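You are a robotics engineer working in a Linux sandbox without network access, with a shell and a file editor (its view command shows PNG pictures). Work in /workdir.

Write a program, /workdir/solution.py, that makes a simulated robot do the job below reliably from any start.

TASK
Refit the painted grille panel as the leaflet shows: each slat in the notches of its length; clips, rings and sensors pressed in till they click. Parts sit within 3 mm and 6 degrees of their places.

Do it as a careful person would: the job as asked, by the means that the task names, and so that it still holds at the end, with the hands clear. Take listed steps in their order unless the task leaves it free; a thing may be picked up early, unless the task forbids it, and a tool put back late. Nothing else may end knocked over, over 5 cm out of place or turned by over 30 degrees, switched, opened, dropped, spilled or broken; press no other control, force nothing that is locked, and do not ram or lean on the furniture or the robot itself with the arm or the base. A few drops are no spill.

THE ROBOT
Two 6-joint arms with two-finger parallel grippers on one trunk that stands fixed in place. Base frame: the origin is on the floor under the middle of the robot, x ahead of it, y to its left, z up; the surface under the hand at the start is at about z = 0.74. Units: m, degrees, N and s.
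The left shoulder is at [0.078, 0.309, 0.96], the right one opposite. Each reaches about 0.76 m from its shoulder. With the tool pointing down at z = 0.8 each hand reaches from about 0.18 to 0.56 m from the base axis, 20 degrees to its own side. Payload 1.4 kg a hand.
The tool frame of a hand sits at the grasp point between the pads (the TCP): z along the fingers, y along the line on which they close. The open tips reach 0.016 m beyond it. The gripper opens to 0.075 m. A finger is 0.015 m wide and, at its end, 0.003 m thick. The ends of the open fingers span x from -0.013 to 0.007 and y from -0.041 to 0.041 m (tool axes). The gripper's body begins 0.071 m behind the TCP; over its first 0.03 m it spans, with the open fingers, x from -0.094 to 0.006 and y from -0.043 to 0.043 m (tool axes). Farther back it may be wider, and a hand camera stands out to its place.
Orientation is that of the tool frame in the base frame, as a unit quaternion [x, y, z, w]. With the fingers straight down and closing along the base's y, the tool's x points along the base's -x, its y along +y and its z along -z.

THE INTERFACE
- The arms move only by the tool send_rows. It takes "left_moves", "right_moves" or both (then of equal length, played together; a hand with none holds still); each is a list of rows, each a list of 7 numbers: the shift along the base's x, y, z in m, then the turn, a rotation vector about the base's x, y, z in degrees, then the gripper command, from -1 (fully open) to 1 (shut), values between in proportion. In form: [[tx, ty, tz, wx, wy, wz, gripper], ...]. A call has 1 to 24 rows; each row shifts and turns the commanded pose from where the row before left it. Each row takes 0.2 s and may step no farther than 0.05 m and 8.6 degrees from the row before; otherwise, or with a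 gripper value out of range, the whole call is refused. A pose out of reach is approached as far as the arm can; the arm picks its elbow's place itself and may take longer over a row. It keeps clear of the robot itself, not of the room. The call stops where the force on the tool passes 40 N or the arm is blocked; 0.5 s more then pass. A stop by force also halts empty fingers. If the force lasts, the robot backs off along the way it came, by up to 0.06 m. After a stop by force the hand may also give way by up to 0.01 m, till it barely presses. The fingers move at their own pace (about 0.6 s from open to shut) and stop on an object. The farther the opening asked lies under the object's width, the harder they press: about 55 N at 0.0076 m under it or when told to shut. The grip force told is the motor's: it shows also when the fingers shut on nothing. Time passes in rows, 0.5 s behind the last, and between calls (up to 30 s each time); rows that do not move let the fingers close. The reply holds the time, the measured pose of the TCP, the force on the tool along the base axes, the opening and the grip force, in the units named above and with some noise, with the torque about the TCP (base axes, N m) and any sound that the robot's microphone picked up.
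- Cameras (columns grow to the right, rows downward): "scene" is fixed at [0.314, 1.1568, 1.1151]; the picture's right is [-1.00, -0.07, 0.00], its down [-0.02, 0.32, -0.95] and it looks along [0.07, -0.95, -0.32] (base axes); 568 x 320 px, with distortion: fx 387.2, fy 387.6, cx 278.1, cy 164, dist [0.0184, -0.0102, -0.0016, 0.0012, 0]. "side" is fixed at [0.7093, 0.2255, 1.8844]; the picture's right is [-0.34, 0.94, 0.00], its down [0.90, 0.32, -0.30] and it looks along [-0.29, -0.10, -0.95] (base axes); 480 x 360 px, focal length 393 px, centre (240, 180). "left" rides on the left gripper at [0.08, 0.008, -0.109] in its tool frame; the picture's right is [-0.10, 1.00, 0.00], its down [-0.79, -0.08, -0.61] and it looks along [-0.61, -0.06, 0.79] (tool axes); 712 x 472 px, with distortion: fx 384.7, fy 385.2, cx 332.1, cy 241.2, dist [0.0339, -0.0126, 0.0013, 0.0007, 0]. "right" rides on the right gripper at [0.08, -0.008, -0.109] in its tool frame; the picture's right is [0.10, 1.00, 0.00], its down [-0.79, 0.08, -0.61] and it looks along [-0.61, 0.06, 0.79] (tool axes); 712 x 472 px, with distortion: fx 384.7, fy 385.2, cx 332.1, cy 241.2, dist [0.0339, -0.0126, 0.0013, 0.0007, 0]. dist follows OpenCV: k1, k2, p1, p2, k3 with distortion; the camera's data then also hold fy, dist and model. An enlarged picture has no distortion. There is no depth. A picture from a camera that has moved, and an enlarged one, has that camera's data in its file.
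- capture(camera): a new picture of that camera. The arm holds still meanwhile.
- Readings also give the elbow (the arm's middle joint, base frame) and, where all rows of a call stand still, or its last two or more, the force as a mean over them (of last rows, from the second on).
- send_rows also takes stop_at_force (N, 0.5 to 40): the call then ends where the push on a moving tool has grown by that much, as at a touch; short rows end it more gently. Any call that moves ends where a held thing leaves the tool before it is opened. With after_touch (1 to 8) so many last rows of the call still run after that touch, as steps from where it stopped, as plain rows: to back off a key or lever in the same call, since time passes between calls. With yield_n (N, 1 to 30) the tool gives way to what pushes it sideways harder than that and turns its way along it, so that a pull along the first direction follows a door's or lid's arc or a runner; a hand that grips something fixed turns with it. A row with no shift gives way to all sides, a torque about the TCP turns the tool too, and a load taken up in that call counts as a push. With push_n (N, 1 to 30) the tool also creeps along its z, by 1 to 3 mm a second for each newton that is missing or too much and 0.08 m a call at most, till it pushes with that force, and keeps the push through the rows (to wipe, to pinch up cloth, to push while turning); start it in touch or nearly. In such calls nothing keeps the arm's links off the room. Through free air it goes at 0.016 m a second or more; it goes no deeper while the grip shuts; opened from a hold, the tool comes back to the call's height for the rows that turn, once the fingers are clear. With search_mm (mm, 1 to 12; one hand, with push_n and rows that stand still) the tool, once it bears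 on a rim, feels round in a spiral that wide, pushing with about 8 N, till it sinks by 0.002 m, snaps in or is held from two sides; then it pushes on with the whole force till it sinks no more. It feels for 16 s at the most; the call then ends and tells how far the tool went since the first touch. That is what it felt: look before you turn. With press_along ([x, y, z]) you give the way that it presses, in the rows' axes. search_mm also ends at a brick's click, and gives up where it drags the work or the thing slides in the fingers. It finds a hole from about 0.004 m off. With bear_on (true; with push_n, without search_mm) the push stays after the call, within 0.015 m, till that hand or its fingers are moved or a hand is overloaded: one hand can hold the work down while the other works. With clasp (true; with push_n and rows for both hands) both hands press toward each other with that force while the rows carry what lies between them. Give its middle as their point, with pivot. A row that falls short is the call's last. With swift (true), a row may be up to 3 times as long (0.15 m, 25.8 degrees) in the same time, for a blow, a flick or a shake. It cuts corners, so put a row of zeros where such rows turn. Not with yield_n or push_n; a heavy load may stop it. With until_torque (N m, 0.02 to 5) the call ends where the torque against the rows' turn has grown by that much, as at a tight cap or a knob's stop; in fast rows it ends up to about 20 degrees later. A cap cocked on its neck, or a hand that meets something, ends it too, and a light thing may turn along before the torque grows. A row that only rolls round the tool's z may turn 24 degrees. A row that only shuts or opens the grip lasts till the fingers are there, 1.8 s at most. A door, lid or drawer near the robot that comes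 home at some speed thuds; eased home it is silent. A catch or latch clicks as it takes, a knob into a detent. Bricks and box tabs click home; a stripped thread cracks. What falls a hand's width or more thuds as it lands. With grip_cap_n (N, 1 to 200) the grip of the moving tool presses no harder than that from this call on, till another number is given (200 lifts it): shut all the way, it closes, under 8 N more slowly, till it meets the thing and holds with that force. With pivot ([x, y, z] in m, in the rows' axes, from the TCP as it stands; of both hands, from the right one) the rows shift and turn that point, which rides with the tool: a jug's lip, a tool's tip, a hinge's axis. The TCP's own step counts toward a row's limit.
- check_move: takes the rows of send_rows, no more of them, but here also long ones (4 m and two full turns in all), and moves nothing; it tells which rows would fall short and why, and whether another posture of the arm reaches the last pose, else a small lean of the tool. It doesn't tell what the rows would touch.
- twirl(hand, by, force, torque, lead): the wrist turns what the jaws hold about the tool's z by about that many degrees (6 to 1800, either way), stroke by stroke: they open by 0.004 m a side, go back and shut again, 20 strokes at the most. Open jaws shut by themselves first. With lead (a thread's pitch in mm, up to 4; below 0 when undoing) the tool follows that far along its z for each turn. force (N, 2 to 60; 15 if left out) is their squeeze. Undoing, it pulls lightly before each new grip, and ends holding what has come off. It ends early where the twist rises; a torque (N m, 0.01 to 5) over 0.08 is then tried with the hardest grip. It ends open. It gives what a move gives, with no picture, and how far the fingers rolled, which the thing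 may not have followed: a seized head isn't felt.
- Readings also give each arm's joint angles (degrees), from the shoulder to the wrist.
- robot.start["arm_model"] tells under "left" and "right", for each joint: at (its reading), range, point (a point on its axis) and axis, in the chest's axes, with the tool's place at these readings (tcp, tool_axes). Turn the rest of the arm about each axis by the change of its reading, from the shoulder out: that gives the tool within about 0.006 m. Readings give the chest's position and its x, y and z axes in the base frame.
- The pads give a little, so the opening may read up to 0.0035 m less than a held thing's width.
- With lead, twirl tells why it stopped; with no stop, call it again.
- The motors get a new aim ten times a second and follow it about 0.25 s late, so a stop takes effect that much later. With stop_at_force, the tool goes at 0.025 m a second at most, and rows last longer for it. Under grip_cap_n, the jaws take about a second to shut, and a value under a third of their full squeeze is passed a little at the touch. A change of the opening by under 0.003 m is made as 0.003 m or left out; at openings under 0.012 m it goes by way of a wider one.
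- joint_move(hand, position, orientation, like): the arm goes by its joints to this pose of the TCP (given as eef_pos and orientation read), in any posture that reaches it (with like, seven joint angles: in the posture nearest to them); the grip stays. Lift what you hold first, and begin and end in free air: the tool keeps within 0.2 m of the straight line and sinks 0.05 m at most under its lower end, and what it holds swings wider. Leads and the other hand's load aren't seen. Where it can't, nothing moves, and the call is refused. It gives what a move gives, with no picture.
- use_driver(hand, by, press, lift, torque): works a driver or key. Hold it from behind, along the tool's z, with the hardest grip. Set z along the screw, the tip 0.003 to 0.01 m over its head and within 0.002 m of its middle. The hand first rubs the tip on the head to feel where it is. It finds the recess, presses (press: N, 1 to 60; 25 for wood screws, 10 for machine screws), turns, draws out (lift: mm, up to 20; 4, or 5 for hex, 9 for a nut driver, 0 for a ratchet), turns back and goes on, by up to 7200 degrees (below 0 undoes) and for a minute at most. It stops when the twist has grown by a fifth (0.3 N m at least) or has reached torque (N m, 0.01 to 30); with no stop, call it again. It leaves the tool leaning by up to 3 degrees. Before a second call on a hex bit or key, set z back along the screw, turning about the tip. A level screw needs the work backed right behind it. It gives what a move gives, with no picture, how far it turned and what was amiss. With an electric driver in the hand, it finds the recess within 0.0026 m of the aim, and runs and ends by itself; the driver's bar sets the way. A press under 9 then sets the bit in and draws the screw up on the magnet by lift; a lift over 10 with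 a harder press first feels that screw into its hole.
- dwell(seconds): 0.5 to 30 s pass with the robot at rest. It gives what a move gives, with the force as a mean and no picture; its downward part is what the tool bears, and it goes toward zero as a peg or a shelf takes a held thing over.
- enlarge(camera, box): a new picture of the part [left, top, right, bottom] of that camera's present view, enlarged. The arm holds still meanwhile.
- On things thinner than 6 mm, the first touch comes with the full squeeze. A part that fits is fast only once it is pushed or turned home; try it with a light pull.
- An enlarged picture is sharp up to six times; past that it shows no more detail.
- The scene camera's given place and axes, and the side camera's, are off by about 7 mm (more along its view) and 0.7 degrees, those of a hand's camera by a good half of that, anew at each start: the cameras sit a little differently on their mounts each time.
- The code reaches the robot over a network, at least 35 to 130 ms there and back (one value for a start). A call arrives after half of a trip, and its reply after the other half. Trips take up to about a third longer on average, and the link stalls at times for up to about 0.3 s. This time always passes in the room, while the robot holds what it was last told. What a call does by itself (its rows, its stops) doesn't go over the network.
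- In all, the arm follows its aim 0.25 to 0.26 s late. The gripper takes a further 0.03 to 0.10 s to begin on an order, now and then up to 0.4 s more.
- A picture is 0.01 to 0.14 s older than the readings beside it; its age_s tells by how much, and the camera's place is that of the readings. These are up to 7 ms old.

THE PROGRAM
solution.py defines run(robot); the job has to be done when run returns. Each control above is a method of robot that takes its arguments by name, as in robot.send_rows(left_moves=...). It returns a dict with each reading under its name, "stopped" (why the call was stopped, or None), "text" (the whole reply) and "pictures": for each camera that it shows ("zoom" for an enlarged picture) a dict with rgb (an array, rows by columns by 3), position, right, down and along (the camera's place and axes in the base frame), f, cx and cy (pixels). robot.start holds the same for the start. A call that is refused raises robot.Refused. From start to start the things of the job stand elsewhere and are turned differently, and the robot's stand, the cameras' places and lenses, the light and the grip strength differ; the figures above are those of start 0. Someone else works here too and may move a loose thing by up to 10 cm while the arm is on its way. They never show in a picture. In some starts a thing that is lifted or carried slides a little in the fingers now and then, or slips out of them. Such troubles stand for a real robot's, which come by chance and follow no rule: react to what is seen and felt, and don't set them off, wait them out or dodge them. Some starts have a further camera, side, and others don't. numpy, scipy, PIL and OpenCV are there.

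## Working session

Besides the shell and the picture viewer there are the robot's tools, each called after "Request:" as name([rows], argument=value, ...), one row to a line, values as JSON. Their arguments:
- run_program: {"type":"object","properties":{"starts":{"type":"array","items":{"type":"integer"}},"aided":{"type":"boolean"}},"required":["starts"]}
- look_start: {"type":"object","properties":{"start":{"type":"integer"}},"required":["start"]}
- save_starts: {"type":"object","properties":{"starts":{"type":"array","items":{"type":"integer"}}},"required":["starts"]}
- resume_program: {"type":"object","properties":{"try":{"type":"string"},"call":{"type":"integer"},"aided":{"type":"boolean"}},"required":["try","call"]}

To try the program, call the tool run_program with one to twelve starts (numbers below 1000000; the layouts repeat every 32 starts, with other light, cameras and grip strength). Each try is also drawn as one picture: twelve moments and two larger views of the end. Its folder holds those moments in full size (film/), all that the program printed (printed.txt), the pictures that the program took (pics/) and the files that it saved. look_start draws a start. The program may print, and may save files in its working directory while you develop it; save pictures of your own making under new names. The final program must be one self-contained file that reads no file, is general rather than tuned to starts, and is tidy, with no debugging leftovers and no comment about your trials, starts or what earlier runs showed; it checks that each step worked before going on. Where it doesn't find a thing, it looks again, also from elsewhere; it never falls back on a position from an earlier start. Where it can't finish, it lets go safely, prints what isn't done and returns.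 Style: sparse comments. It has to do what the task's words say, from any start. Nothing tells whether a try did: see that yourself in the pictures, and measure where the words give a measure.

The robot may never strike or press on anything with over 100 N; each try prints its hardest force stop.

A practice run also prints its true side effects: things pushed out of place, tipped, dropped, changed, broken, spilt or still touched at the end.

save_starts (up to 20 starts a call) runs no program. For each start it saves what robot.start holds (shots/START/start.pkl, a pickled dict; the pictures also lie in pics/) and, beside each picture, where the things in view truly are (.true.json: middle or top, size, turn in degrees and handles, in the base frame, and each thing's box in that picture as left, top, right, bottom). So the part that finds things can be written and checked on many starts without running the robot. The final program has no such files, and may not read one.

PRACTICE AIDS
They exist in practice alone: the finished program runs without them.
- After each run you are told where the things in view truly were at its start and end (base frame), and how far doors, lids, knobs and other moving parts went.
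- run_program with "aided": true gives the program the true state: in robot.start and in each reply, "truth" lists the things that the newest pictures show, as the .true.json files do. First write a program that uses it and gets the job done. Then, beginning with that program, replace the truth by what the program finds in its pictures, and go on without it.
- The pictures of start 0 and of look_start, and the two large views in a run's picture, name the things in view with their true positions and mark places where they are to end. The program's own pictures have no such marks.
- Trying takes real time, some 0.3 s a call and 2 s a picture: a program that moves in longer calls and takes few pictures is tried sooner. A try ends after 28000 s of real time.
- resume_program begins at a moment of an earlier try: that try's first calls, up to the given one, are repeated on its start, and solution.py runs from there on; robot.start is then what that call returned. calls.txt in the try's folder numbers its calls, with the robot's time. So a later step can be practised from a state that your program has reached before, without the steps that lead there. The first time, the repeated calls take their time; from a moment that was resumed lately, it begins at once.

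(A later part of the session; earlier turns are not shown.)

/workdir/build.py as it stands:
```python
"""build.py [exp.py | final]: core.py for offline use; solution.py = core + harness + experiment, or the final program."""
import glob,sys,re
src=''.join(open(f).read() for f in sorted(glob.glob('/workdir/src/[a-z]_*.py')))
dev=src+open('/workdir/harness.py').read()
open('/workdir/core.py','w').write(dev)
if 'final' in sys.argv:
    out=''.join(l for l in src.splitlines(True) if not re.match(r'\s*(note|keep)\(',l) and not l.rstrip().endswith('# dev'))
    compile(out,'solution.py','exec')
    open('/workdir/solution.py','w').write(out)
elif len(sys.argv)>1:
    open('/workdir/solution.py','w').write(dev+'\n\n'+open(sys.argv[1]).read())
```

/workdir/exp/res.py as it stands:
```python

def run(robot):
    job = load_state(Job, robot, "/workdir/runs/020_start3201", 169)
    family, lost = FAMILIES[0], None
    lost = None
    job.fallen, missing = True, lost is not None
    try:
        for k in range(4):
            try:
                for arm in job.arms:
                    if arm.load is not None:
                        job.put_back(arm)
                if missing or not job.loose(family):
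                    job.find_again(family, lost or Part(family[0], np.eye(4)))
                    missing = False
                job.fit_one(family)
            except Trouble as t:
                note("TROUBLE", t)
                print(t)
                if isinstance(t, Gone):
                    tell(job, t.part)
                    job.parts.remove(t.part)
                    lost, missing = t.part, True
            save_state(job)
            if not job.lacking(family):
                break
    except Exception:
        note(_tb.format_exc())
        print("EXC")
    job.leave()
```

Request:
run_program(starts=[28,29,30,31,113,115,116,122,213,215,216,217])

```text
start 28: the program ran to its end; ended at 1158 s after 683 calls; force stops 0; side effects: none; picture: runs/025_start28/film.png
truly, at the start (base frame, m): shortest slat middle [0.321, 0.112, 0.751], turned -89.0 degrees; short slat middle [0.28, 0.442, 0.751], turned -79.0 degrees; long slat middle [0.276, 0.141, 0.751], turned -81.0 degrees; longest slat middle [0.354, 0.4, 0.751], turned 98.0 degrees; side trim middle [0.305, 0.664, 0.748], turned 38.0 degrees; fog light middle [0.596, 0.646, 0.757], turned 86.0 degrees; side trim middle [0.407, -0.058, 0.748], turned -90.0 degrees; fog light middle [0.51, -0.267, 0.757], turned -53.0 degrees; fog light ring middle [0.531, 0.556, 0.747], turned -87.0 degrees; fog light ring middle [0.307, -0.175, 0.747], turned 179.0 degrees; parking sensor middle [0.449, 0.643, 0.753], turned -52.0 degrees; parking sensor middle [0.385, 0.555, 0.753], turned -105.0 degrees; push clip middle [0.662, 0.0, 0.749], turned 50.0 degrees; push clip middle [0.629, 0.081, 0.749], turned 66.0 degrees; push clip middle [0.27, -0.046, 0.749], turned 125.0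 degrees; push clip middle [0.519, -0.043, 0.749], turned -34.0 degrees
truly, at the end (base frame, m): shortest slat middle [0.442, 0.249, 0.771], turned 90.0 degrees; short slat middle [0.467, 0.25, 0.771], turned 90.0 degrees; long slat middle [0.493, 0.248, 0.771], turned 90.0 degrees; longest slat middle [0.519, 0.248, 0.771], turned 90.0 degrees; side trim middle [0.48, 0.139, 0.778], turned -105.0 degrees; fog light middle [0.502, 0.43, 0.771], turned 56.0 degrees; side trim middle [0.481, 0.359, 0.778], turned -76.0 degrees; fog light middle [0.501, 0.068, 0.771], turned -24.0 degrees; fog light ring middle [0.501, 0.068, 0.777], turned -138.0 degrees; fog light ring middle [0.503, 0.43, 0.777], turned 88.0 degrees; parking sensor middle [0.437, 0.415, 0.767], turned 10.0 degrees; parking sensor middle [0.435, 0.083, 0.767], turned -104.0 degrees; push clip middle [0.423, 0.154, 0.776], turned 157.0 degrees; push clip middle [0.538, 0.373, 0.776], turned -133.0 degrees; push clip middle [0.537, 0.125, 0.776], turned 179.0 degrees; push clip middle [0.423, 0.345, 0.776], turned 146.0 degrees
Trying again: a shortest slat isn't in its seat.
Trying again: a push clip can't be reached as planned.
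Trying again: a push clip was put back.
Trying again: a push clip isn't where it was.
All parts are fitted.

start 29: the program ran to its end; ended at 1014 s after 574 calls; force stops 0; side effects: none; picture: runs/025_start29/film.png
truly, at the start (base frame, m): shortest slat middle [0.317, -0.022, 0.751], turned -91.0 degrees; short slat middle [0.268, 0.269, 0.751], turned -91.0 degrees; long slat middle [0.267, -0.054, 0.751], turned -85.0 degrees; longest slat middle [0.309, 0.262, 0.751], turned -89.0 degrees; side trim middle [0.407, 0.397, 0.748], turned 92.0 degrees; fog light middle [0.582, 0.441, 0.757], turned 4.0 degrees; side trim middle [0.384, -0.179, 0.748], turned -99.0 degrees; fog light middle [0.361, -0.411, 0.757], turned 144.0 degrees; fog light ring middle [0.498, 0.552, 0.747], turned -60.0 degrees; fog light ring middle [0.64, -0.362, 0.747], turned -125.0 degrees; parking sensor middle [0.619, 0.521, 0.753], turned -107.0 degrees; parking sensor middle [0.272, 0.442, 0.753], turned 129.0 degrees; push clip middle [0.578, -0.204, 0.749], turned 73.0 degrees; push clip middle [0.32, -0.235, 0.749], turned 10.0 degrees; push clip middle [0.297, -0.294, 0.749], turned 159.0 degrees; push clip middle [0.367, -0.001, 0.749], turned -10.0 degrees
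truly, at the end (base frame, m): shortest slat middle [0.441, 0.101, 0.771], turned -89.0 degrees; short slat middle [0.467, 0.1, 0.771], turned 91.0 degrees; long slat middle [0.493, 0.102, 0.771], turned -89.0 degrees; longest slat middle [0.519, 0.102, 0.771], turned -89.0 degrees; side trim middle [0.482, -0.009, 0.778], turned 77.0 degrees; fog light middle [0.499, 0.282, 0.771], turned 4.0 degrees; side trim middle [0.479, 0.211, 0.778], turned -75.0 degrees; fog light middle [0.504, -0.08, 0.771], turned -117.0 degrees; fog light ring middle [0.5, 0.282, 0.777], turned -174.0 degrees; fog light ring middle [0.504, -0.08, 0.777], turned -126.0 degrees; parking sensor middle [0.438, -0.066, 0.767], turned -127.0 degrees; parking sensor middle [0.434, 0.266, 0.767], turned 130.0 degrees; push clip middle [0.424, 0.004, 0.776], turned 150.0 degrees; push clip middle [0.538, -0.023, 0.776], turned 176.0 degrees; push clip middle [0.422, 0.196, 0.776], turned 173.0 degrees; push clip middle [0.535, 0.226, 0.776], turned 96.0 degrees
Trying again: a push clip isn't where it was.
All parts are fitted.

start 30: the program ran to its end; ended at 1088 s after 655 calls; force stops 0; side effects: none; picture: runs/025_start30/film.png
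truly, at the start (base frame, m): shortest slat middle [0.395, -0.1, 0.751], turned -76.0 degrees; short slat middle [0.354, 0.227, 0.751], turned -86.0 degrees; long slat middle [0.318, -0.066, 0.751], turned -98.0 degrees; longest slat middle [0.392, 0.152, 0.751], turned -91.0 degrees; side trim middle [0.572, 0.403, 0.748], turned 100.0 degrees; fog light middle [0.594, 0.33, 0.757], turned 122.0 degrees; side trim middle [0.401, -0.255, 0.748], turned -95.0 degrees; fog light middle [0.535, -0.265, 0.757], turned -153.0 degrees; fog light ring middle [0.701, 0.454, 0.747], turned -75.0 degrees; fog light ring middle [0.663, -0.234, 0.747], turned -95.0 degrees; parking sensor middle [0.466, 0.393, 0.753], turned 168.0 degrees; parking sensor middle [0.456, 0.444, 0.753], turned 96.0 degrees; push clip middle [0.411, -0.321, 0.749], turned -120.0 degrees; push clip middle [0.461, -0.412, 0.749], turned -161.0 degrees; push clip middle [0.706, -0.348, 0.749], turned -136.0 degrees; push clip middle [0.699, -0.169, 0.749], turned -78.0 degrees
truly, at the end (base frame, m): shortest slat middle [0.492, 0.051, 0.771], turned -90.0 degrees; short slat middle [0.518, 0.052, 0.771], turned -90.0 degrees; long slat middle [0.544, 0.052, 0.771], turned -90.0 degrees; longest slat middle [0.57, 0.052, 0.771], turned -90.0 degrees; side trim middle [0.531, 0.161, 0.778], turned 104.0 degrees; fog light middle [0.552, 0.233, 0.771], turned -68.0 degrees; side trim middle [0.531, -0.059, 0.778], turned -104.0 degrees; fog light middle [0.553, -0.13, 0.771], turned -103.0 degrees; fog light ring middle [0.552, 0.232, 0.777], turned -83.0 degrees; fog light ring middle [0.553, -0.13, 0.777], turned -104.0 degrees; parking sensor middle [0.487, -0.115, 0.767], turned 118.0 degrees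; parking sensor middle [0.486, 0.217, 0.767], turned 95.0 degrees; push clip middle [0.588, -0.073, 0.776], turned -145.0 degrees; push clip middle [0.587, 0.175, 0.776], turned 179.0 degrees; push clip middle [0.474, 0.147, 0.776], turned -162.0 degrees; push clip middle [0.474, -0.045, 0.776], turned -156.0 degrees
Trying again: a push clip wasn't gripped.
Trying again: a push clip wasn't gripped.
Trying again: a push clip wasn't gripped.
Trying again: a push clip was put back.
All parts are fitted.

start 31: the program ran to its end; ended at 1017 s after 602 calls; force stops 0; side effects: none; picture: runs/025_start31/film.png
truly, at the start (base frame, m): shortest slat middle [0.339, 0.081, 0.751], turned -77.0 degrees; short slat middle [0.249, 0.334, 0.751], turned -83.0 degrees; long slat middle [0.269, 0.091, 0.751], turned -92.0 degrees; longest slat middle [0.34, 0.37, 0.751], turned -97.0 degrees; side trim middle [0.406, 0.653, 0.748], turned -48.0 degrees; fog light middle [0.67, 0.543, 0.757], turned -179.0 degrees; side trim middle [0.429, -0.094, 0.748], turned -132.0 degrees; fog light middle [0.727, -0.107, 0.757], turned -175.0 degrees; fog light ring middle [0.558, 0.65, 0.747], turned -45.0 degrees; fog light ring middle [0.616, -0.111, 0.747], turned -68.0 degrees; parking sensor middle [0.442, 0.552, 0.753], turned -156.0 degrees; parking sensor middle [0.61, 0.424, 0.753], turned 132.0 degrees; push clip middle [0.254, -0.233, 0.749], turned 84.0 degrees; push clip middle [0.276, -0.188, 0.749], turned 147.0 degrees; push clip middle [0.625, -0.212, 0.749], turned -129.0 degrees; push clip middle [0.643, -0.033, 0.749], turned -37.0 degrees
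truly, at the end (base frame, m): shortest slat middle [0.441, 0.2, 0.771], turned -89.0 degrees; short slat middle [0.467, 0.2, 0.771], turned 91.0 degrees; long slat middle [0.493, 0.201, 0.771], turned -89.0 degrees; longest slat middle [0.519, 0.201, 0.771], turned 91.0 degrees; side trim middle [0.481, 0.09, 0.778], turned -103.0 degrees; fog light middle [0.5, 0.381, 0.771], turned 162.0 degrees; side trim middle [0.478, 0.31, 0.778], turned -75.0 degrees; fog light middle [0.504, 0.019, 0.771], turned 165.0 degrees; fog light ring middle [0.5, 0.381, 0.777], turned -83.0 degrees; fog light ring middle [0.504, 0.019, 0.777], turned -84.0 degrees; parking sensor middle [0.438, 0.033, 0.767], turned -135.0 degrees; parking sensor middle [0.434, 0.365, 0.767], turned 123.0 degrees; push clip middle [0.424, 0.104, 0.776], turned -161.0 degrees; push clip middle [0.538, 0.076, 0.776], turned -179.0 degrees; push clip middle [0.422, 0.295, 0.776], turned -144.0 degrees; push clip middle [0.535, 0.325, 0.776], turned 170.0 degrees
Trying again: a short slat slipped out of the fingers.
Trying again: a push clip isn't where it was.
Trying again: a push clip was put back.
All parts are fitted.

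start 113: the program ran to its end; ended at 1025 s after 593 calls; force stops 0; side effects: none; picture: runs/025_start113/film.png
truly, at the start (base frame, m): shortest slat middle [0.382, 0.083, 0.751], turned -83.0 degrees; short slat middle [0.356, 0.43, 0.751], turned -102.0 degrees; long slat middle [0.333, 0.102, 0.751], turned -90.0 degrees; longest slat middle [0.294, 0.265, 0.751], turned -94.0 degrees; side trim middle [0.484, 0.66, 0.748], turned -7.0 degrees; fog light middle [0.66, 0.669, 0.757], turned -131.0 degrees; side trim middle [0.44, -0.066, 0.748], turned -105.0 degrees; fog light middle [0.601, -0.219, 0.757], turned 116.0 degrees; fog light ring middle [0.681, 0.464, 0.747], turned 131.0 degrees; fog light ring middle [0.578, -0.062, 0.747], turned -11.0 degrees; parking sensor middle [0.77, 0.495, 0.753], turned 4.0 degrees; parking sensor middle [0.354, 0.588, 0.753], turned 109.0 degrees; push clip middle [0.68, -0.126, 0.749], turned 97.0 degrees; push clip middle [0.339, -0.119, 0.749], turned 107.0 degrees; push clip middle [0.363, -0.2, 0.749], turned -79.0 degrees; push clip middle [0.491, -0.22, 0.749], turned -144.0 degrees
truly, at the end (base frame, m): shortest slat middle [0.491, 0.25, 0.771], turned 91.0 degrees; short slat middle [0.518, 0.25, 0.771], turned -89.0 degrees; long slat middle [0.543, 0.252, 0.771], turned -89.0 degrees; longest slat middle [0.568, 0.252, 0.771], turned 91.0 degrees; side trim middle [0.531, 0.14, 0.778], turned -103.0 degrees; fog light middle [0.549, 0.432, 0.771], turned -150.0 degrees; side trim middle [0.529, 0.361, 0.778], turned -75.0 degrees; fog light middle [0.555, 0.07, 0.771], turned 153.0 degrees; fog light ring middle [0.55, 0.432, 0.777], turned 133.0 degrees; fog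 light ring middle [0.554, 0.07, 0.777], turned 19.0 degrees; parking sensor middle [0.484, 0.416, 0.767], turned 62.0 degrees; parking sensor middle [0.488, 0.084, 0.767], turned 161.0 degrees; push clip middle [0.585, 0.376, 0.776], turned 140.0 degrees; push clip middle [0.474, 0.154, 0.776], turned -180.0 degrees; push clip middle [0.589, 0.127, 0.776], turned -169.0 degrees; push clip middle [0.472, 0.346, 0.776], turned 166.0 degrees
Trying again: a push clip was put back.
Trying again: a parking sensor lies askew in the fingers.
Trying again: a parking sensor was put back.
All parts are fitted.

start 115: the program ran to its end; ended at 899 s after 557 calls; force stops 0; side effects: none; picture: runs/025_start115/film.png
truly, at the start (base frame, m): shortest slat middle [0.339, 0.044, 0.751], turned -84.0 degrees; short slat middle [0.292, 0.348, 0.751], turned -62.0 degrees; long slat middle [0.254, 0.117, 0.751], turned -97.0 degrees; longest slat middle [0.611, 0.357, 0.751], turned 97.0 degrees; side trim middle [0.437, 0.704, 0.748], turned -2.0 degrees; fog light middle [0.487, 0.553, 0.757], turned -112.0 degrees; side trim middle [0.444, -0.027, 0.748], turned -99.0 degrees; fog light middle [0.618, 0.115, 0.757], turned 100.0 degrees; fog light ring middle [0.661, 0.611, 0.747], turned 11.0 degrees; fog light ring middle [0.649, 0.008, 0.747], turned 139.0 degrees; parking sensor middle [0.274, 0.612, 0.753], turned 114.0 degrees; parking sensor middle [0.402, 0.532, 0.753], turned 98.0 degrees; push clip middle [0.498, -0.223, 0.749], turned -140.0 degrees; push clip middle [0.56, -0.105, 0.749], turned 1.0 degrees; push clip middle [0.25, -0.043, 0.749], turned 76.0 degrees; push clip middle [0.41, -0.134, 0.756], turned -155.0 degrees
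truly, at the end (base frame, m): shortest slat middle [0.441, 0.248, 0.771], turned 91.0 degrees; short slat middle [0.467, 0.249, 0.771], turned -90.0 degrees; long slat middle [0.493, 0.25, 0.771], turned -90.0 degrees; longest slat middle [0.518, 0.249, 0.771], turned 90.0 degrees; side trim middle [0.481, 0.139, 0.778], turned -104.0 degrees; fog light middle [0.502, 0.069, 0.771], turned -162.0 degrees; side trim middle [0.479, 0.359, 0.778], turned -75.0 degrees; fog light middle [0.5, 0.431, 0.771], turned 102.0 degrees; fog light ring middle [0.503, 0.069, 0.777], turned -19.0 degrees; fog light ring middle [0.5, 0.43, 0.777], turned 142.0 degrees; parking sensor middle [0.437, 0.083, 0.767], turned 113.0 degrees; parking sensor middle [0.434, 0.415, 0.767], turned 98.0 degrees; push clip middle [0.537, 0.125, 0.776], turned 165.0 degrees; push clip middle [0.422, 0.345, 0.776], turned 109.0 degrees; push clip middle [0.423, 0.153, 0.776], turned 171.0 degrees; push clip middle [0.536, 0.374, 0.776], turned -92.0 degrees
Trying again: a side trim wasn't gripped.
All parts are fitted.

start 116: the program ran to its end; ended at 1128 s after 644 calls; force stops 0; side effects: none; picture: runs/025_start116/film.png
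truly, at the start (base frame, m): shortest slat middle [0.329, -0.067, 0.751], turned -86.0 degrees; short slat middle [0.271, 0.115, 0.751], turned -86.0 degrees; long slat middle [0.506, -0.23, 0.751], turned 175.0 degrees; longest slat middle [0.36, 0.231, 0.751], turned 95.0 degrees; side trim middle [0.417, 0.424, 0.748], turned -54.0 degrees; fog light middle [0.738, 0.464, 0.757], turned -74.0 degrees; side trim middle [0.442, -0.429, 0.748], turned -54.0 degrees; fog light middle [0.31, -0.369, 0.757], turned 87.0 degrees; fog light ring middle [0.468, 0.538, 0.747], turned -177.0 degrees; fog light ring middle [0.292, -0.247, 0.747], turned 72.0 degrees; parking sensor middle [0.601, 0.496, 0.753], turned 44.0 degrees; parking sensor middle [0.571, 0.384, 0.753], turned 132.0 degrees; push clip middle [0.64, -0.15, 0.749], turned 49.0 degrees; push clip middle [0.584, -0.055, 0.749], turned 76.0 degrees; push clip middle [0.69, -0.283, 0.749], turned 100.0 degrees; push clip middle [0.691, -0.086, 0.749], turned 123.0 degrees
truly, at the end (base frame, m): shortest slat middle [0.441, 0.101, 0.771], turned -90.0 degrees; short slat middle [0.467, 0.101, 0.771], turned -90.0 degrees; long slat middle [0.493, 0.099, 0.771], turned -90.0 degrees; longest slat middle [0.519, 0.1, 0.771], turned 90.0 degrees; side trim middle [0.481, 0.21, 0.778], turned -76.0 degrees; fog light middle [0.502, 0.282, 0.771], turned -87.0 degrees; side trim middle [0.479, -0.01, 0.778], turned -104.0 degrees; fog light middle [0.502, -0.081, 0.771], turned 172.0 degrees; fog light ring middle [0.502, 0.281, 0.777], turned -178.0 degrees; fog light ring middle [0.502, -0.081, 0.777], turned 160.0 degrees; parking sensor middle [0.436, -0.066, 0.767], turned 24.0 degrees; parking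 sensor middle [0.436, 0.266, 0.767], turned -140.0 degrees; push clip middle [0.423, 0.004, 0.776], turned 149.0 degrees; push clip middle [0.423, 0.196, 0.776], turned -139.0 degrees; push clip middle [0.537, -0.024, 0.776], turned -129.0 degrees; push clip middle [0.537, 0.224, 0.776], turned -145.0 degrees
Trying again: a push clip was put back.
Trying again: a push clip was put back.
Trying again: a push clip isn't where it was.
Trying again: a push clip was put back.
Trying again: a parking sensor can't be put in place with this hold.
Trying again: a parking sensor was put back.
All parts are fitted.

start 122: the program ran to its end; ended at 1089 s after 621 calls; force stops 0; side effects: none; picture: runs/025_start122/film.png
truly, at the start (base frame, m): shortest slat middle [0.341, 0.085, 0.751], turned -82.0 degrees; short slat middle [0.28, 0.418, 0.751], turned 104.0 degrees; long slat middle [0.256, 0.1, 0.751], turned -82.0 degrees; longest slat middle [0.353, 0.416, 0.751], turned -97.0 degrees; side trim middle [0.436, 0.569, 0.748], turned -87.0 degrees; fog light middle [0.507, 0.678, 0.757], turned -160.0 degrees; side trim middle [0.342, -0.266, 0.748], turned -140.0 degrees; fog light middle [0.297, -0.073, 0.757], turned -130.0 degrees; fog light ring middle [0.773, 0.487, 0.747], turned 169.0 degrees; fog light ring middle [0.608, -0.052, 0.747], turned -26.0 degrees; parking sensor middle [0.35, 0.705, 0.753], turned 50.0 degrees; parking sensor middle [0.598, 0.408, 0.753], turned 159.0 degrees; push clip middle [0.607, -0.16, 0.749], turned -41.0 degrees; push clip middle [0.476, -0.041, 0.749], turned 146.0 degrees; push clip middle [0.393, -0.05, 0.749], turned 48.0 degrees; push clip middle [0.274, -0.174, 0.749], turned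 -146.0 degrees
truly, at the end (base frame, m): shortest slat middle [0.442, 0.248, 0.771], turned 90.0 degrees; short slat middle [0.468, 0.248, 0.771], turned 90.0 degrees; long slat middle [0.494, 0.248, 0.771], turned 90.0 degrees; longest slat middle [0.519, 0.248, 0.771], turned -90.0 degrees; side trim middle [0.481, 0.138, 0.778], turned -104.0 degrees; fog light middle [0.501, 0.43, 0.771], turned 162.0 degrees; side trim middle [0.479, 0.359, 0.778], turned -76.0 degrees; fog light middle [0.503, 0.067, 0.771], turned -70.0 degrees; fog light ring middle [0.501, 0.43, 0.777], turned 139.0 degrees; fog light ring middle [0.503, 0.068, 0.777], turned -22.0 degrees; parking sensor middle [0.435, 0.415, 0.767], turned -81.0 degrees; parking sensor middle [0.437, 0.083, 0.767], turned 69.0 degrees; push clip middle [0.424, 0.153, 0.776], turned 173.0 degrees; push clip middle [0.538, 0.125, 0.776], turned 146.0 degrees; push clip middle [0.423, 0.344, 0.776], turned 117.0 degrees; push clip middle [0.537, 0.374, 0.776], turned 111.0 degrees
Trying again: a fog light ring lay where it couldn't be taken.
Trying again: a fog light ring can't be reached as planned.
Trying again: a fog light ring can't be reached as planned.
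Trying again: a fog light ring was put back.
All parts are fitted.

start 213: the program ran to its end; ended at 1387 s after 817 calls; force stops 0; side effects: none; picture: runs/025_start213/film.png
truly, at the start (base frame, m): shortest slat middle [0.267, 0.144, 0.751], turned -90.0 degrees; short slat middle [0.3, 0.417, 0.751], turned 92.0 degrees; long slat middle [0.366, 0.186, 0.751], turned 89.0 degrees; longest slat middle [0.335, 0.34, 0.751], turned -90.0 degrees; side trim middle [0.372, 0.596, 0.748], turned -111.0 degrees; fog light middle [0.506, 0.721, 0.757], turned 50.0 degrees; side trim middle [0.252, -0.177, 0.748], turned -7.0 degrees; fog light middle [0.573, -0.254, 0.757], turned 16.0 degrees; fog light ring middle [0.57, 0.573, 0.747], turned 59.0 degrees; fog light ring middle [0.669, -0.012, 0.747], turned -177.0 degrees; parking sensor middle [0.656, 0.609, 0.753], turned -138.0 degrees; parking sensor middle [0.595, 0.414, 0.753], turned 84.0 degrees; push clip middle [0.39, -0.227, 0.749], turned 10.0 degrees; push clip middle [0.601, -0.095, 0.749], turned -130.0 degrees; push clip middle [0.35, -0.059, 0.749], turned -135.0 degrees; push clip middle [0.284, -0.053, 0.749], turned -112.0 degrees
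truly, at the end (base frame, m): shortest slat middle [0.441, 0.199, 0.771], turned -90.0 degrees; short slat middle [0.467, 0.199, 0.771], turned -90.0 degrees; long slat middle [0.493, 0.2, 0.771], turned 90.0 degrees; longest slat middle [0.519, 0.2, 0.771], turned 90.0 degrees; side trim middle [0.48, 0.09, 0.778], turned 76.0 degrees; fog light middle [0.501, 0.38, 0.771], turned 2.0 degrees; side trim middle [0.479, 0.309, 0.778], turned 105.0 degrees; fog light middle [0.503, 0.018, 0.771], turned 57.0 degrees; fog light ring middle [0.501, 0.38, 0.777], turned 50.0 degrees; fog light ring middle [0.503, 0.018, 0.777], turned 162.0 degrees; parking sensor middle [0.435, 0.365, 0.767], turned -167.0 degrees; parking sensor middle [0.437, 0.033, 0.767], turned 26.0 degrees; push clip middle [0.537, 0.075, 0.776], turned -163.0 degrees; push clip middle [0.536, 0.324, 0.776], turned 175.0 degrees; push clip middle [0.423, 0.103, 0.776], turned -139.0 degrees; push clip middle [0.422, 0.295, 0.776], turned -158.0 degrees
Trying again: a longest slat slipped out of the fingers.
Trying again: a side trim slipped out of the fingers.
Trying again: a side trim was put back.
Trying again: a push clip can't be reached as planned.
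Trying again: a push clip was put back.
Trying again: a fog light can't be put in place with this hold.
Trying again: a fog light slipped out of the fingers.
Trying again: a parking sensor won't go in.
Trying again: a parking sensor was put back.
All parts are fitted.

start 215: the program ran to its end; ended at 942 s after 559 calls; force stops 0; side effects: none; picture: runs/025_start215/film.png
truly, at the start (base frame, m): shortest slat middle [0.272, 0.075, 0.751], turned -84.0 degrees; short slat middle [0.421, 0.449, 0.751], turned -170.0 degrees; long slat middle [0.222, 0.044, 0.751], turned -94.0 degrees; longest slat middle [0.279, 0.346, 0.751], turned 91.0 degrees; side trim middle [0.33, 0.63, 0.748], turned -1.0 degrees; fog light middle [0.268, 0.567, 0.757], turned -148.0 degrees; side trim middle [0.267, -0.174, 0.748], turned -104.0 degrees; fog light middle [0.595, -0.224, 0.757], turned -88.0 degrees; fog light ring middle [0.434, 0.583, 0.747], turned -27.0 degrees; fog light ring middle [0.408, -0.154, 0.747], turned 66.0 degrees; parking sensor middle [0.579, 0.368, 0.753], turned -144.0 degrees; parking sensor middle [0.484, 0.507, 0.753], turned 158.0 degrees; push clip middle [0.501, -0.128, 0.749], turned 1.0 degrees; push clip middle [0.287, -0.319, 0.749], turned 23.0 degrees; push clip middle [0.536, -0.269, 0.749], turned 175.0 degrees; push clip middle [0.294, -0.261, 0.749], turned 23.0 degrees
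truly, at the end (base frame, m): shortest slat middle [0.391, 0.151, 0.771], turned -90.0 degrees; short slat middle [0.417, 0.15, 0.771], turned 91.0 degrees; long slat middle [0.443, 0.151, 0.771], turned -90.0 degrees; longest slat middle [0.469, 0.152, 0.771], turned -90.0 degrees; side trim middle [0.429, 0.26, 0.778], turned -75.0 degrees; fog light middle [0.45, 0.332, 0.771], turned -146.0 degrees; side trim middle [0.431, 0.04, 0.778], turned -103.0 degrees; fog light middle [0.453, -0.031, 0.771], turned -100.0 degrees; fog light ring middle [0.453, -0.03, 0.777], turned -4.0 degrees; parking sensor middle [0.387, -0.016, 0.767], turned 108.0 degrees; push clip middle [0.374, 0.054, 0.776], turned 150.0 degrees; push clip middle [0.488, 0.027, 0.776], turned 170.0 degrees; push clip middle [0.372, 0.246, 0.776], turned -170.0 degrees; push clip middle [0.486, 0.275, 0.776], turned -170.0 degrees; clip block middle [0.415, -0.24, 0.748], turned -90.0 degrees
Trying again: a fog light slipped out of the fingers.
All parts are fitted.

start 216: the program ran to its end; ended at 1988 s after 980 calls; force stops 0; side effects: none; picture: runs/025_start216/film.png
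truly, at the start (base frame, m): shortest slat middle [0.36, -0.043, 0.751], turned -90.0 degrees; short slat middle [0.358, 0.222, 0.751], turned 85.0 degrees; long slat middle [0.3, -0.048, 0.751], turned 94.0 degrees; longest slat middle [0.312, 0.277, 0.751], turned -88.0 degrees; side trim middle [0.41, 0.468, 0.748], turned -151.0 degrees; fog light middle [0.699, 0.385, 0.757], turned 136.0 degrees; side trim middle [0.269, -0.32, 0.748], turned -173.0 degrees; fog light middle [0.606, 0.043, 0.757], turned 172.0 degrees; fog light ring middle [0.476, 0.598, 0.747], turned 168.0 degrees; fog light ring middle [0.475, -0.189, 0.747], turned 102.0 degrees; parking sensor middle [0.491, 0.449, 0.753], turned -111.0 degrees; parking sensor middle [0.578, 0.453, 0.753], turned 19.0 degrees; push clip middle [0.352, -0.232, 0.749], turned 146.0 degrees; push clip middle [0.707, -0.211, 0.749], turned 180.0 degrees; push clip middle [0.542, -0.176, 0.749], turned -130.0 degrees; push clip middle [0.401, -0.176, 0.749], turned 5.0 degrees
truly, at the end (base frame, m): shortest slat middle [0.522, 0.121, 0.772], turned -89.0 degrees; short slat middle [0.503, 0.11, 0.766], turned -90.0 degrees; long slat middle [0.32, 0.008, 0.751], turned 90.0 degrees; longest slat middle [0.312, 0.277, 0.751], turned -88.0 degrees; side trim middle [0.41, 0.468, 0.748], turned -151.0 degrees; fog light middle [0.699, 0.385, 0.757], turned 136.0 degrees; side trim middle [0.269, -0.32, 0.748], turned -173.0 degrees; fog light middle [0.606, 0.043, 0.757], turned 172.0 degrees; fog light ring middle [0.476, 0.598, 0.747], turned 168.0 degrees; fog light ring middle [0.475, -0.189, 0.747], turned 102.0 degrees; parking sensor middle [0.491, 0.449, 0.753], turned -111.0 degrees; parking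 sensor middle [0.578, 0.453, 0.753], turned 19.0 degrees; push clip middle [0.352, -0.232, 0.749], turned 146.0 degrees; push clip middle [0.707, -0.211, 0.749], turned 180.0 degrees; push clip middle [0.542, -0.176, 0.749], turned -130.0 degrees; push clip middle [0.401, -0.176, 0.749], turned 5.0 degrees
Trying again: a short slat won't go in.
Trying again: a short slat was put back.
Trying again: a long slat won't go in.
Trying again: a long slat was put back.
Trying again: a shortest slat isn't in its seat.
Trying again: the hand finds no clear way.
Trying again: a shortest slat lies askew in the fingers.
Trying again: a shortest slat was put back.
Trying again: a long slat won't go in.
Trying again: a long slat was put back.
Trying again: a short slat won't go in.
Trying again: a short slat was put back.
Trying again: a short slat won't go in.
Trying again: a short slat was put back.
Trying again: a short slat isn't in its seat.
Trying again: a short slat isn't where it was.
Trying again: a short slat isn't where it was.
Trying again: a short slat isn't where it was.
Trying again: a short slat isn't where it was.
Trying again: a long slat isn't in its seat.
Trying again: a long slat won't go in.
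Trying again: a long slat was put back.
Trying again: a long slat slipped out of the fingers.
Stopped: a slat can't be found or fitted.
Not fitted: 1 x short slat, 1 x long slat, 1 x longest slat, 2 x side trim, 4 x push clip, 2 x fog light, 2 x fog light ring, 2 x parking sensor.

start 217: the program ran to its end; ended at 2210 s after 1202 calls; force stops 0; side effects: none; picture: runs/025_start217/film.png
truly, at the start (base frame, m): shortest slat middle [0.282, -0.054, 0.751], turned -82.0 degrees; short slat middle [0.219, 0.222, 0.751], turned -94.0 degrees; long slat middle [0.236, -0.044, 0.751], turned -88.0 degrees; longest slat middle [0.283, 0.231, 0.751], turned -91.0 degrees; side trim middle [0.322, 0.235, 0.748], turned 177.0 degrees; fog light middle [0.364, 0.474, 0.757], turned -142.0 degrees; side trim middle [0.269, -0.195, 0.748], turned -96.0 degrees; fog light middle [0.47, -0.205, 0.757], turned 19.0 degrees; fog light ring middle [0.508, 0.427, 0.747], turned 91.0 degrees; fog light ring middle [0.624, -0.26, 0.747], turned 116.0 degrees; parking sensor middle [0.403, 0.403, 0.753], turned 5.0 degrees; parking sensor middle [0.459, 0.566, 0.753], turned 8.0 degrees; push clip middle [0.333, -0.077, 0.751], turned 160.0 degrees; push clip middle [0.441, -0.418, 0.749], turned 165.0 degrees; push clip middle [0.529, -0.297, 0.749], turned -58.0 degrees; push clip middle [0.258, -0.26, 0.749], turned 135.0 degrees
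truly, at the end (base frame, m): shortest slat middle [0.391, 0.101, 0.771], turned -90.0 degrees; short slat middle [0.417, 0.101, 0.771], turned -90.0 degrees; long slat middle [0.443, 0.101, 0.771], turned -90.0 degrees; longest slat middle [0.469, 0.102, 0.771], turned -90.0 degrees; side trim middle [0.428, 0.211, 0.778], turned -75.0 degrees; fog light middle [0.451, 0.282, 0.771], turned -142.0 degrees; side trim middle [0.431, -0.009, 0.778], turned -104.0 degrees; fog light middle [0.453, -0.08, 0.771], turned -23.0 degrees; fog light ring middle [0.451, 0.282, 0.777], turned 31.0 degrees; fog light ring middle [0.453, -0.08, 0.777], turned 117.0 degrees; parking sensor middle [0.385, 0.267, 0.767], turned 5.0 degrees; parking sensor middle [0.387, -0.065, 0.767], turned -62.0 degrees; push clip middle [0.372, 0.196, 0.776], turned -166.0 degrees; push clip middle [0.373, 0.005, 0.776], turned 131.0 degrees; push clip middle [0.487, -0.023, 0.776], turned -85.0 degrees; clip block middle [0.415, -0.29, 0.748], turned -90.0 degrees
Trying again: a side trim won't go in.
Trying again: a side trim was put back.
Trying again: a side trim lies the other way up.
Trying again: a push clip isn't where it was.
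Trying again: a push clip isn't where it was.
Trying again: a push clip isn't where it was.
Trying again: a push clip isn't where it was.
Trying again: a push clip lay where it couldn't be taken.
Trying again: a push clip lay where it couldn't be taken.
Trying again: a push clip lay where it couldn't be taken.
Trying again: a push clip isn't where it was.
Trying again: a push clip isn't where it was.
Trying again: a push clip lay where it couldn't be taken.
Trying again: a push clip was put back.
Trying again: a parking sensor can't be put in place with this hold.
Trying again: a parking sensor was put back.
All parts are fitted.
```

View /workdir/runs/025_start216/film.png

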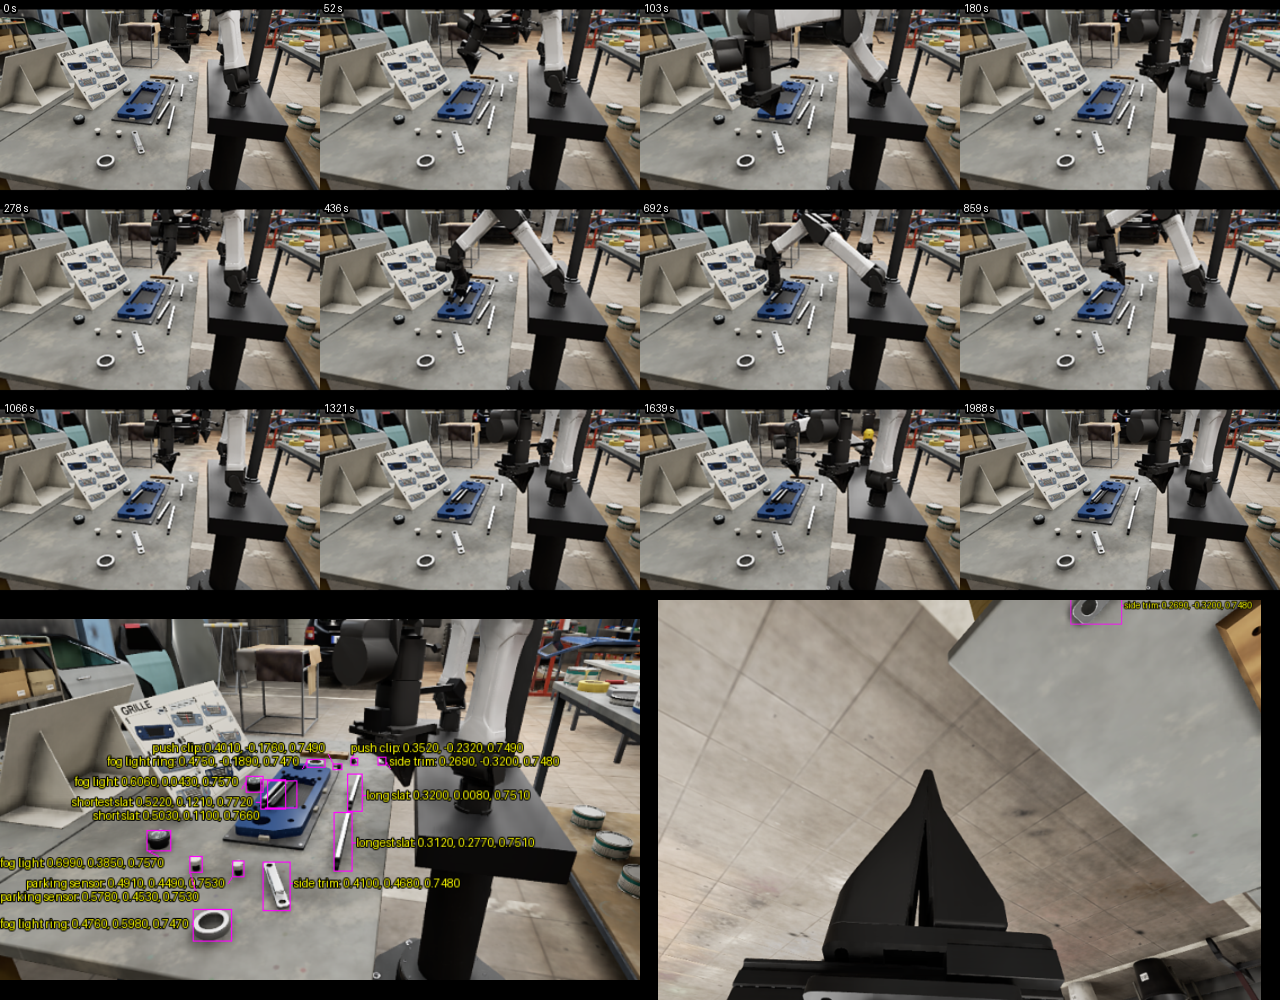

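```bash
cd /workdir; ls runs/025_start216 runs/025_start216/film; ls runs/025_start216/pics | wc -l; cat seq.py; cat proj.py; cat mkres.py
```

```text
runs/025_start216:
calls.txt
film
film.png
pics
printed.txt
solution.py

runs/025_start216/film:
00_0s.png
01_52s.png
02_103s.png
03_180s.png
04_278s.png
05_436s.png
06_692s.png
07_859s.png
08_1066s.png
09_1321s.png
10_1639s.png
11_1988s.png
562
"""seq.py run from to [cols] [width]: the pictures of a try, small."""
import sys,glob,json,numpy as np,cv2
run,lo,hi=sys.argv[1],int(sys.argv[2]),int(sys.argv[3]); cols=int(sys.argv[4]) if len(sys.argv)>4 else 4; w=int(sys.argv[5]) if len(sys.argv)>5 else 400
tiles=[]
for f in sorted(glob.glob(f'runs/{run}/pics/*.png'),key=lambda f:int(f.split('/')[-1].split('_')[0])):
    name=f.split('/')[-1][:-4]
    if lo<=int(name.split('_')[0])<=hi:
        d=json.load(open(f[:-4]+'.json'))
        t=cv2.resize(cv2.imread(f),(w,w*472//712),interpolation=cv2.INTER_AREA)
        cv2.putText(t,f"{name} {np.round(d['position'],3)}",(4,16),0,0.45,(0,255,255),1); tiles.append(t)
while len(tiles)%cols: tiles.append(np.zeros_like(tiles[0]))
cv2.imwrite('tmp/a.png',np.vstack([np.hstack(tiles[i:i+cols]) for i in range(0,len(tiles),cols)]))
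"""proj.py run x y z [n] [cam] [from to]: crops of the nearest hand-camera pictures round a base point."""
import sys,glob,json,numpy as np,cv2
run=sys.argv[1]; p=np.array(list(map(float,sys.argv[2:5]))); n=int(sys.argv[5]) if len(sys.argv)>5 else 8
lo,hi=(int(sys.argv[6]),int(sys.argv[7])) if len(sys.argv)>7 else (0,99999)
rows=[]
for f in sorted(glob.glob(f'runs/{run}/pics/*.json')):
    if 'true' in f: continue
    d=json.load(open(f)); name=f.split('/')[-1][:-5]
    if not lo<=int(name.split('_')[0])<=hi: continue
    if 'position' not in d: continue
    r=p-d['position']; z=r@d['along']
    if z<0.03: continue
    u=d['cx']+d['f']*(r@d['right'])/z; v=d['cy']+d['f']*(r@d['down'])/z
    if 30<u<680 and 20<v<400: rows.append((z,name,u,v,f))
rows=sorted(rows)[:n]
tiles=[]
for z,name,u,v,f in sorted(rows,key=lambda r:int(r[1].split('_')[0])):
    im=cv2.imread(f[:-5]+'.png'); h=int(min(200,0.06*385/z))
    im=cv2.copyMakeBorder(im,h,h,h,h,cv2.BORDER_CONSTANT)
    t=cv2.resize(im[int(v):int(v)+2*h,int(u):int(u)+2*h],(320,320),interpolation=cv2.INTER_CUBIC)
    cv2.putText(t,f'{name} {z:.2f}',(4,16),0,0.55,(0,255,255),1); tiles.append(t)
while len(tiles)%4: tiles.append(np.zeros((320,320,3),np.uint8))
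cv2.imwrite('tmp/a.png',np.vstack([np.hstack(tiles[i:i+4]) for i in range(0,len(tiles),4)]))
"""mkres.py run state family tries [lost x y]: builds a resume experiment."""
import sys,os
run,n,fam,tries=sys.argv[1:5]
lost=f"Part(family[0], shift({sys.argv[5]} * MM, {sys.argv[6]} * MM, 0.03))" if len(sys.argv)>5 else "None"
open('/workdir/exp/res.py','w').write(f'''
def run(robot):
    job = load_state(Job, robot, "/workdir/runs/{run}", {n})
    family, lost = FAMILIES[{fam}], None
    lost = {lost}
    job.fallen, missing = True, lost is not None
    try:
        for k in range({tries}):
            try:
                for arm in job.arms:
                    if arm.load is not None:
                        job.put_back(arm)
                if missing or not job.loose(family):
                    job.find_again(family, lost or Part(family[0], np.eye(4)))
                    missing = False
                job.fit_one(family)
            except Trouble as t:
                note("TROUBLE", t)
                print(t)
                if isinstance(t, Gone):
                    tell(job, t.part)
                    job.parts.remove(t.part)
                    lost, missing = t.part, True
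            save_state(job)
            if not job.lacking(family):
                break
    except Exception:
        note(_tb.format_exc())
        print("EXC")
    job.leave()
''')
os.system('python3 /workdir/build.py /workdir/exp/res.py')
```

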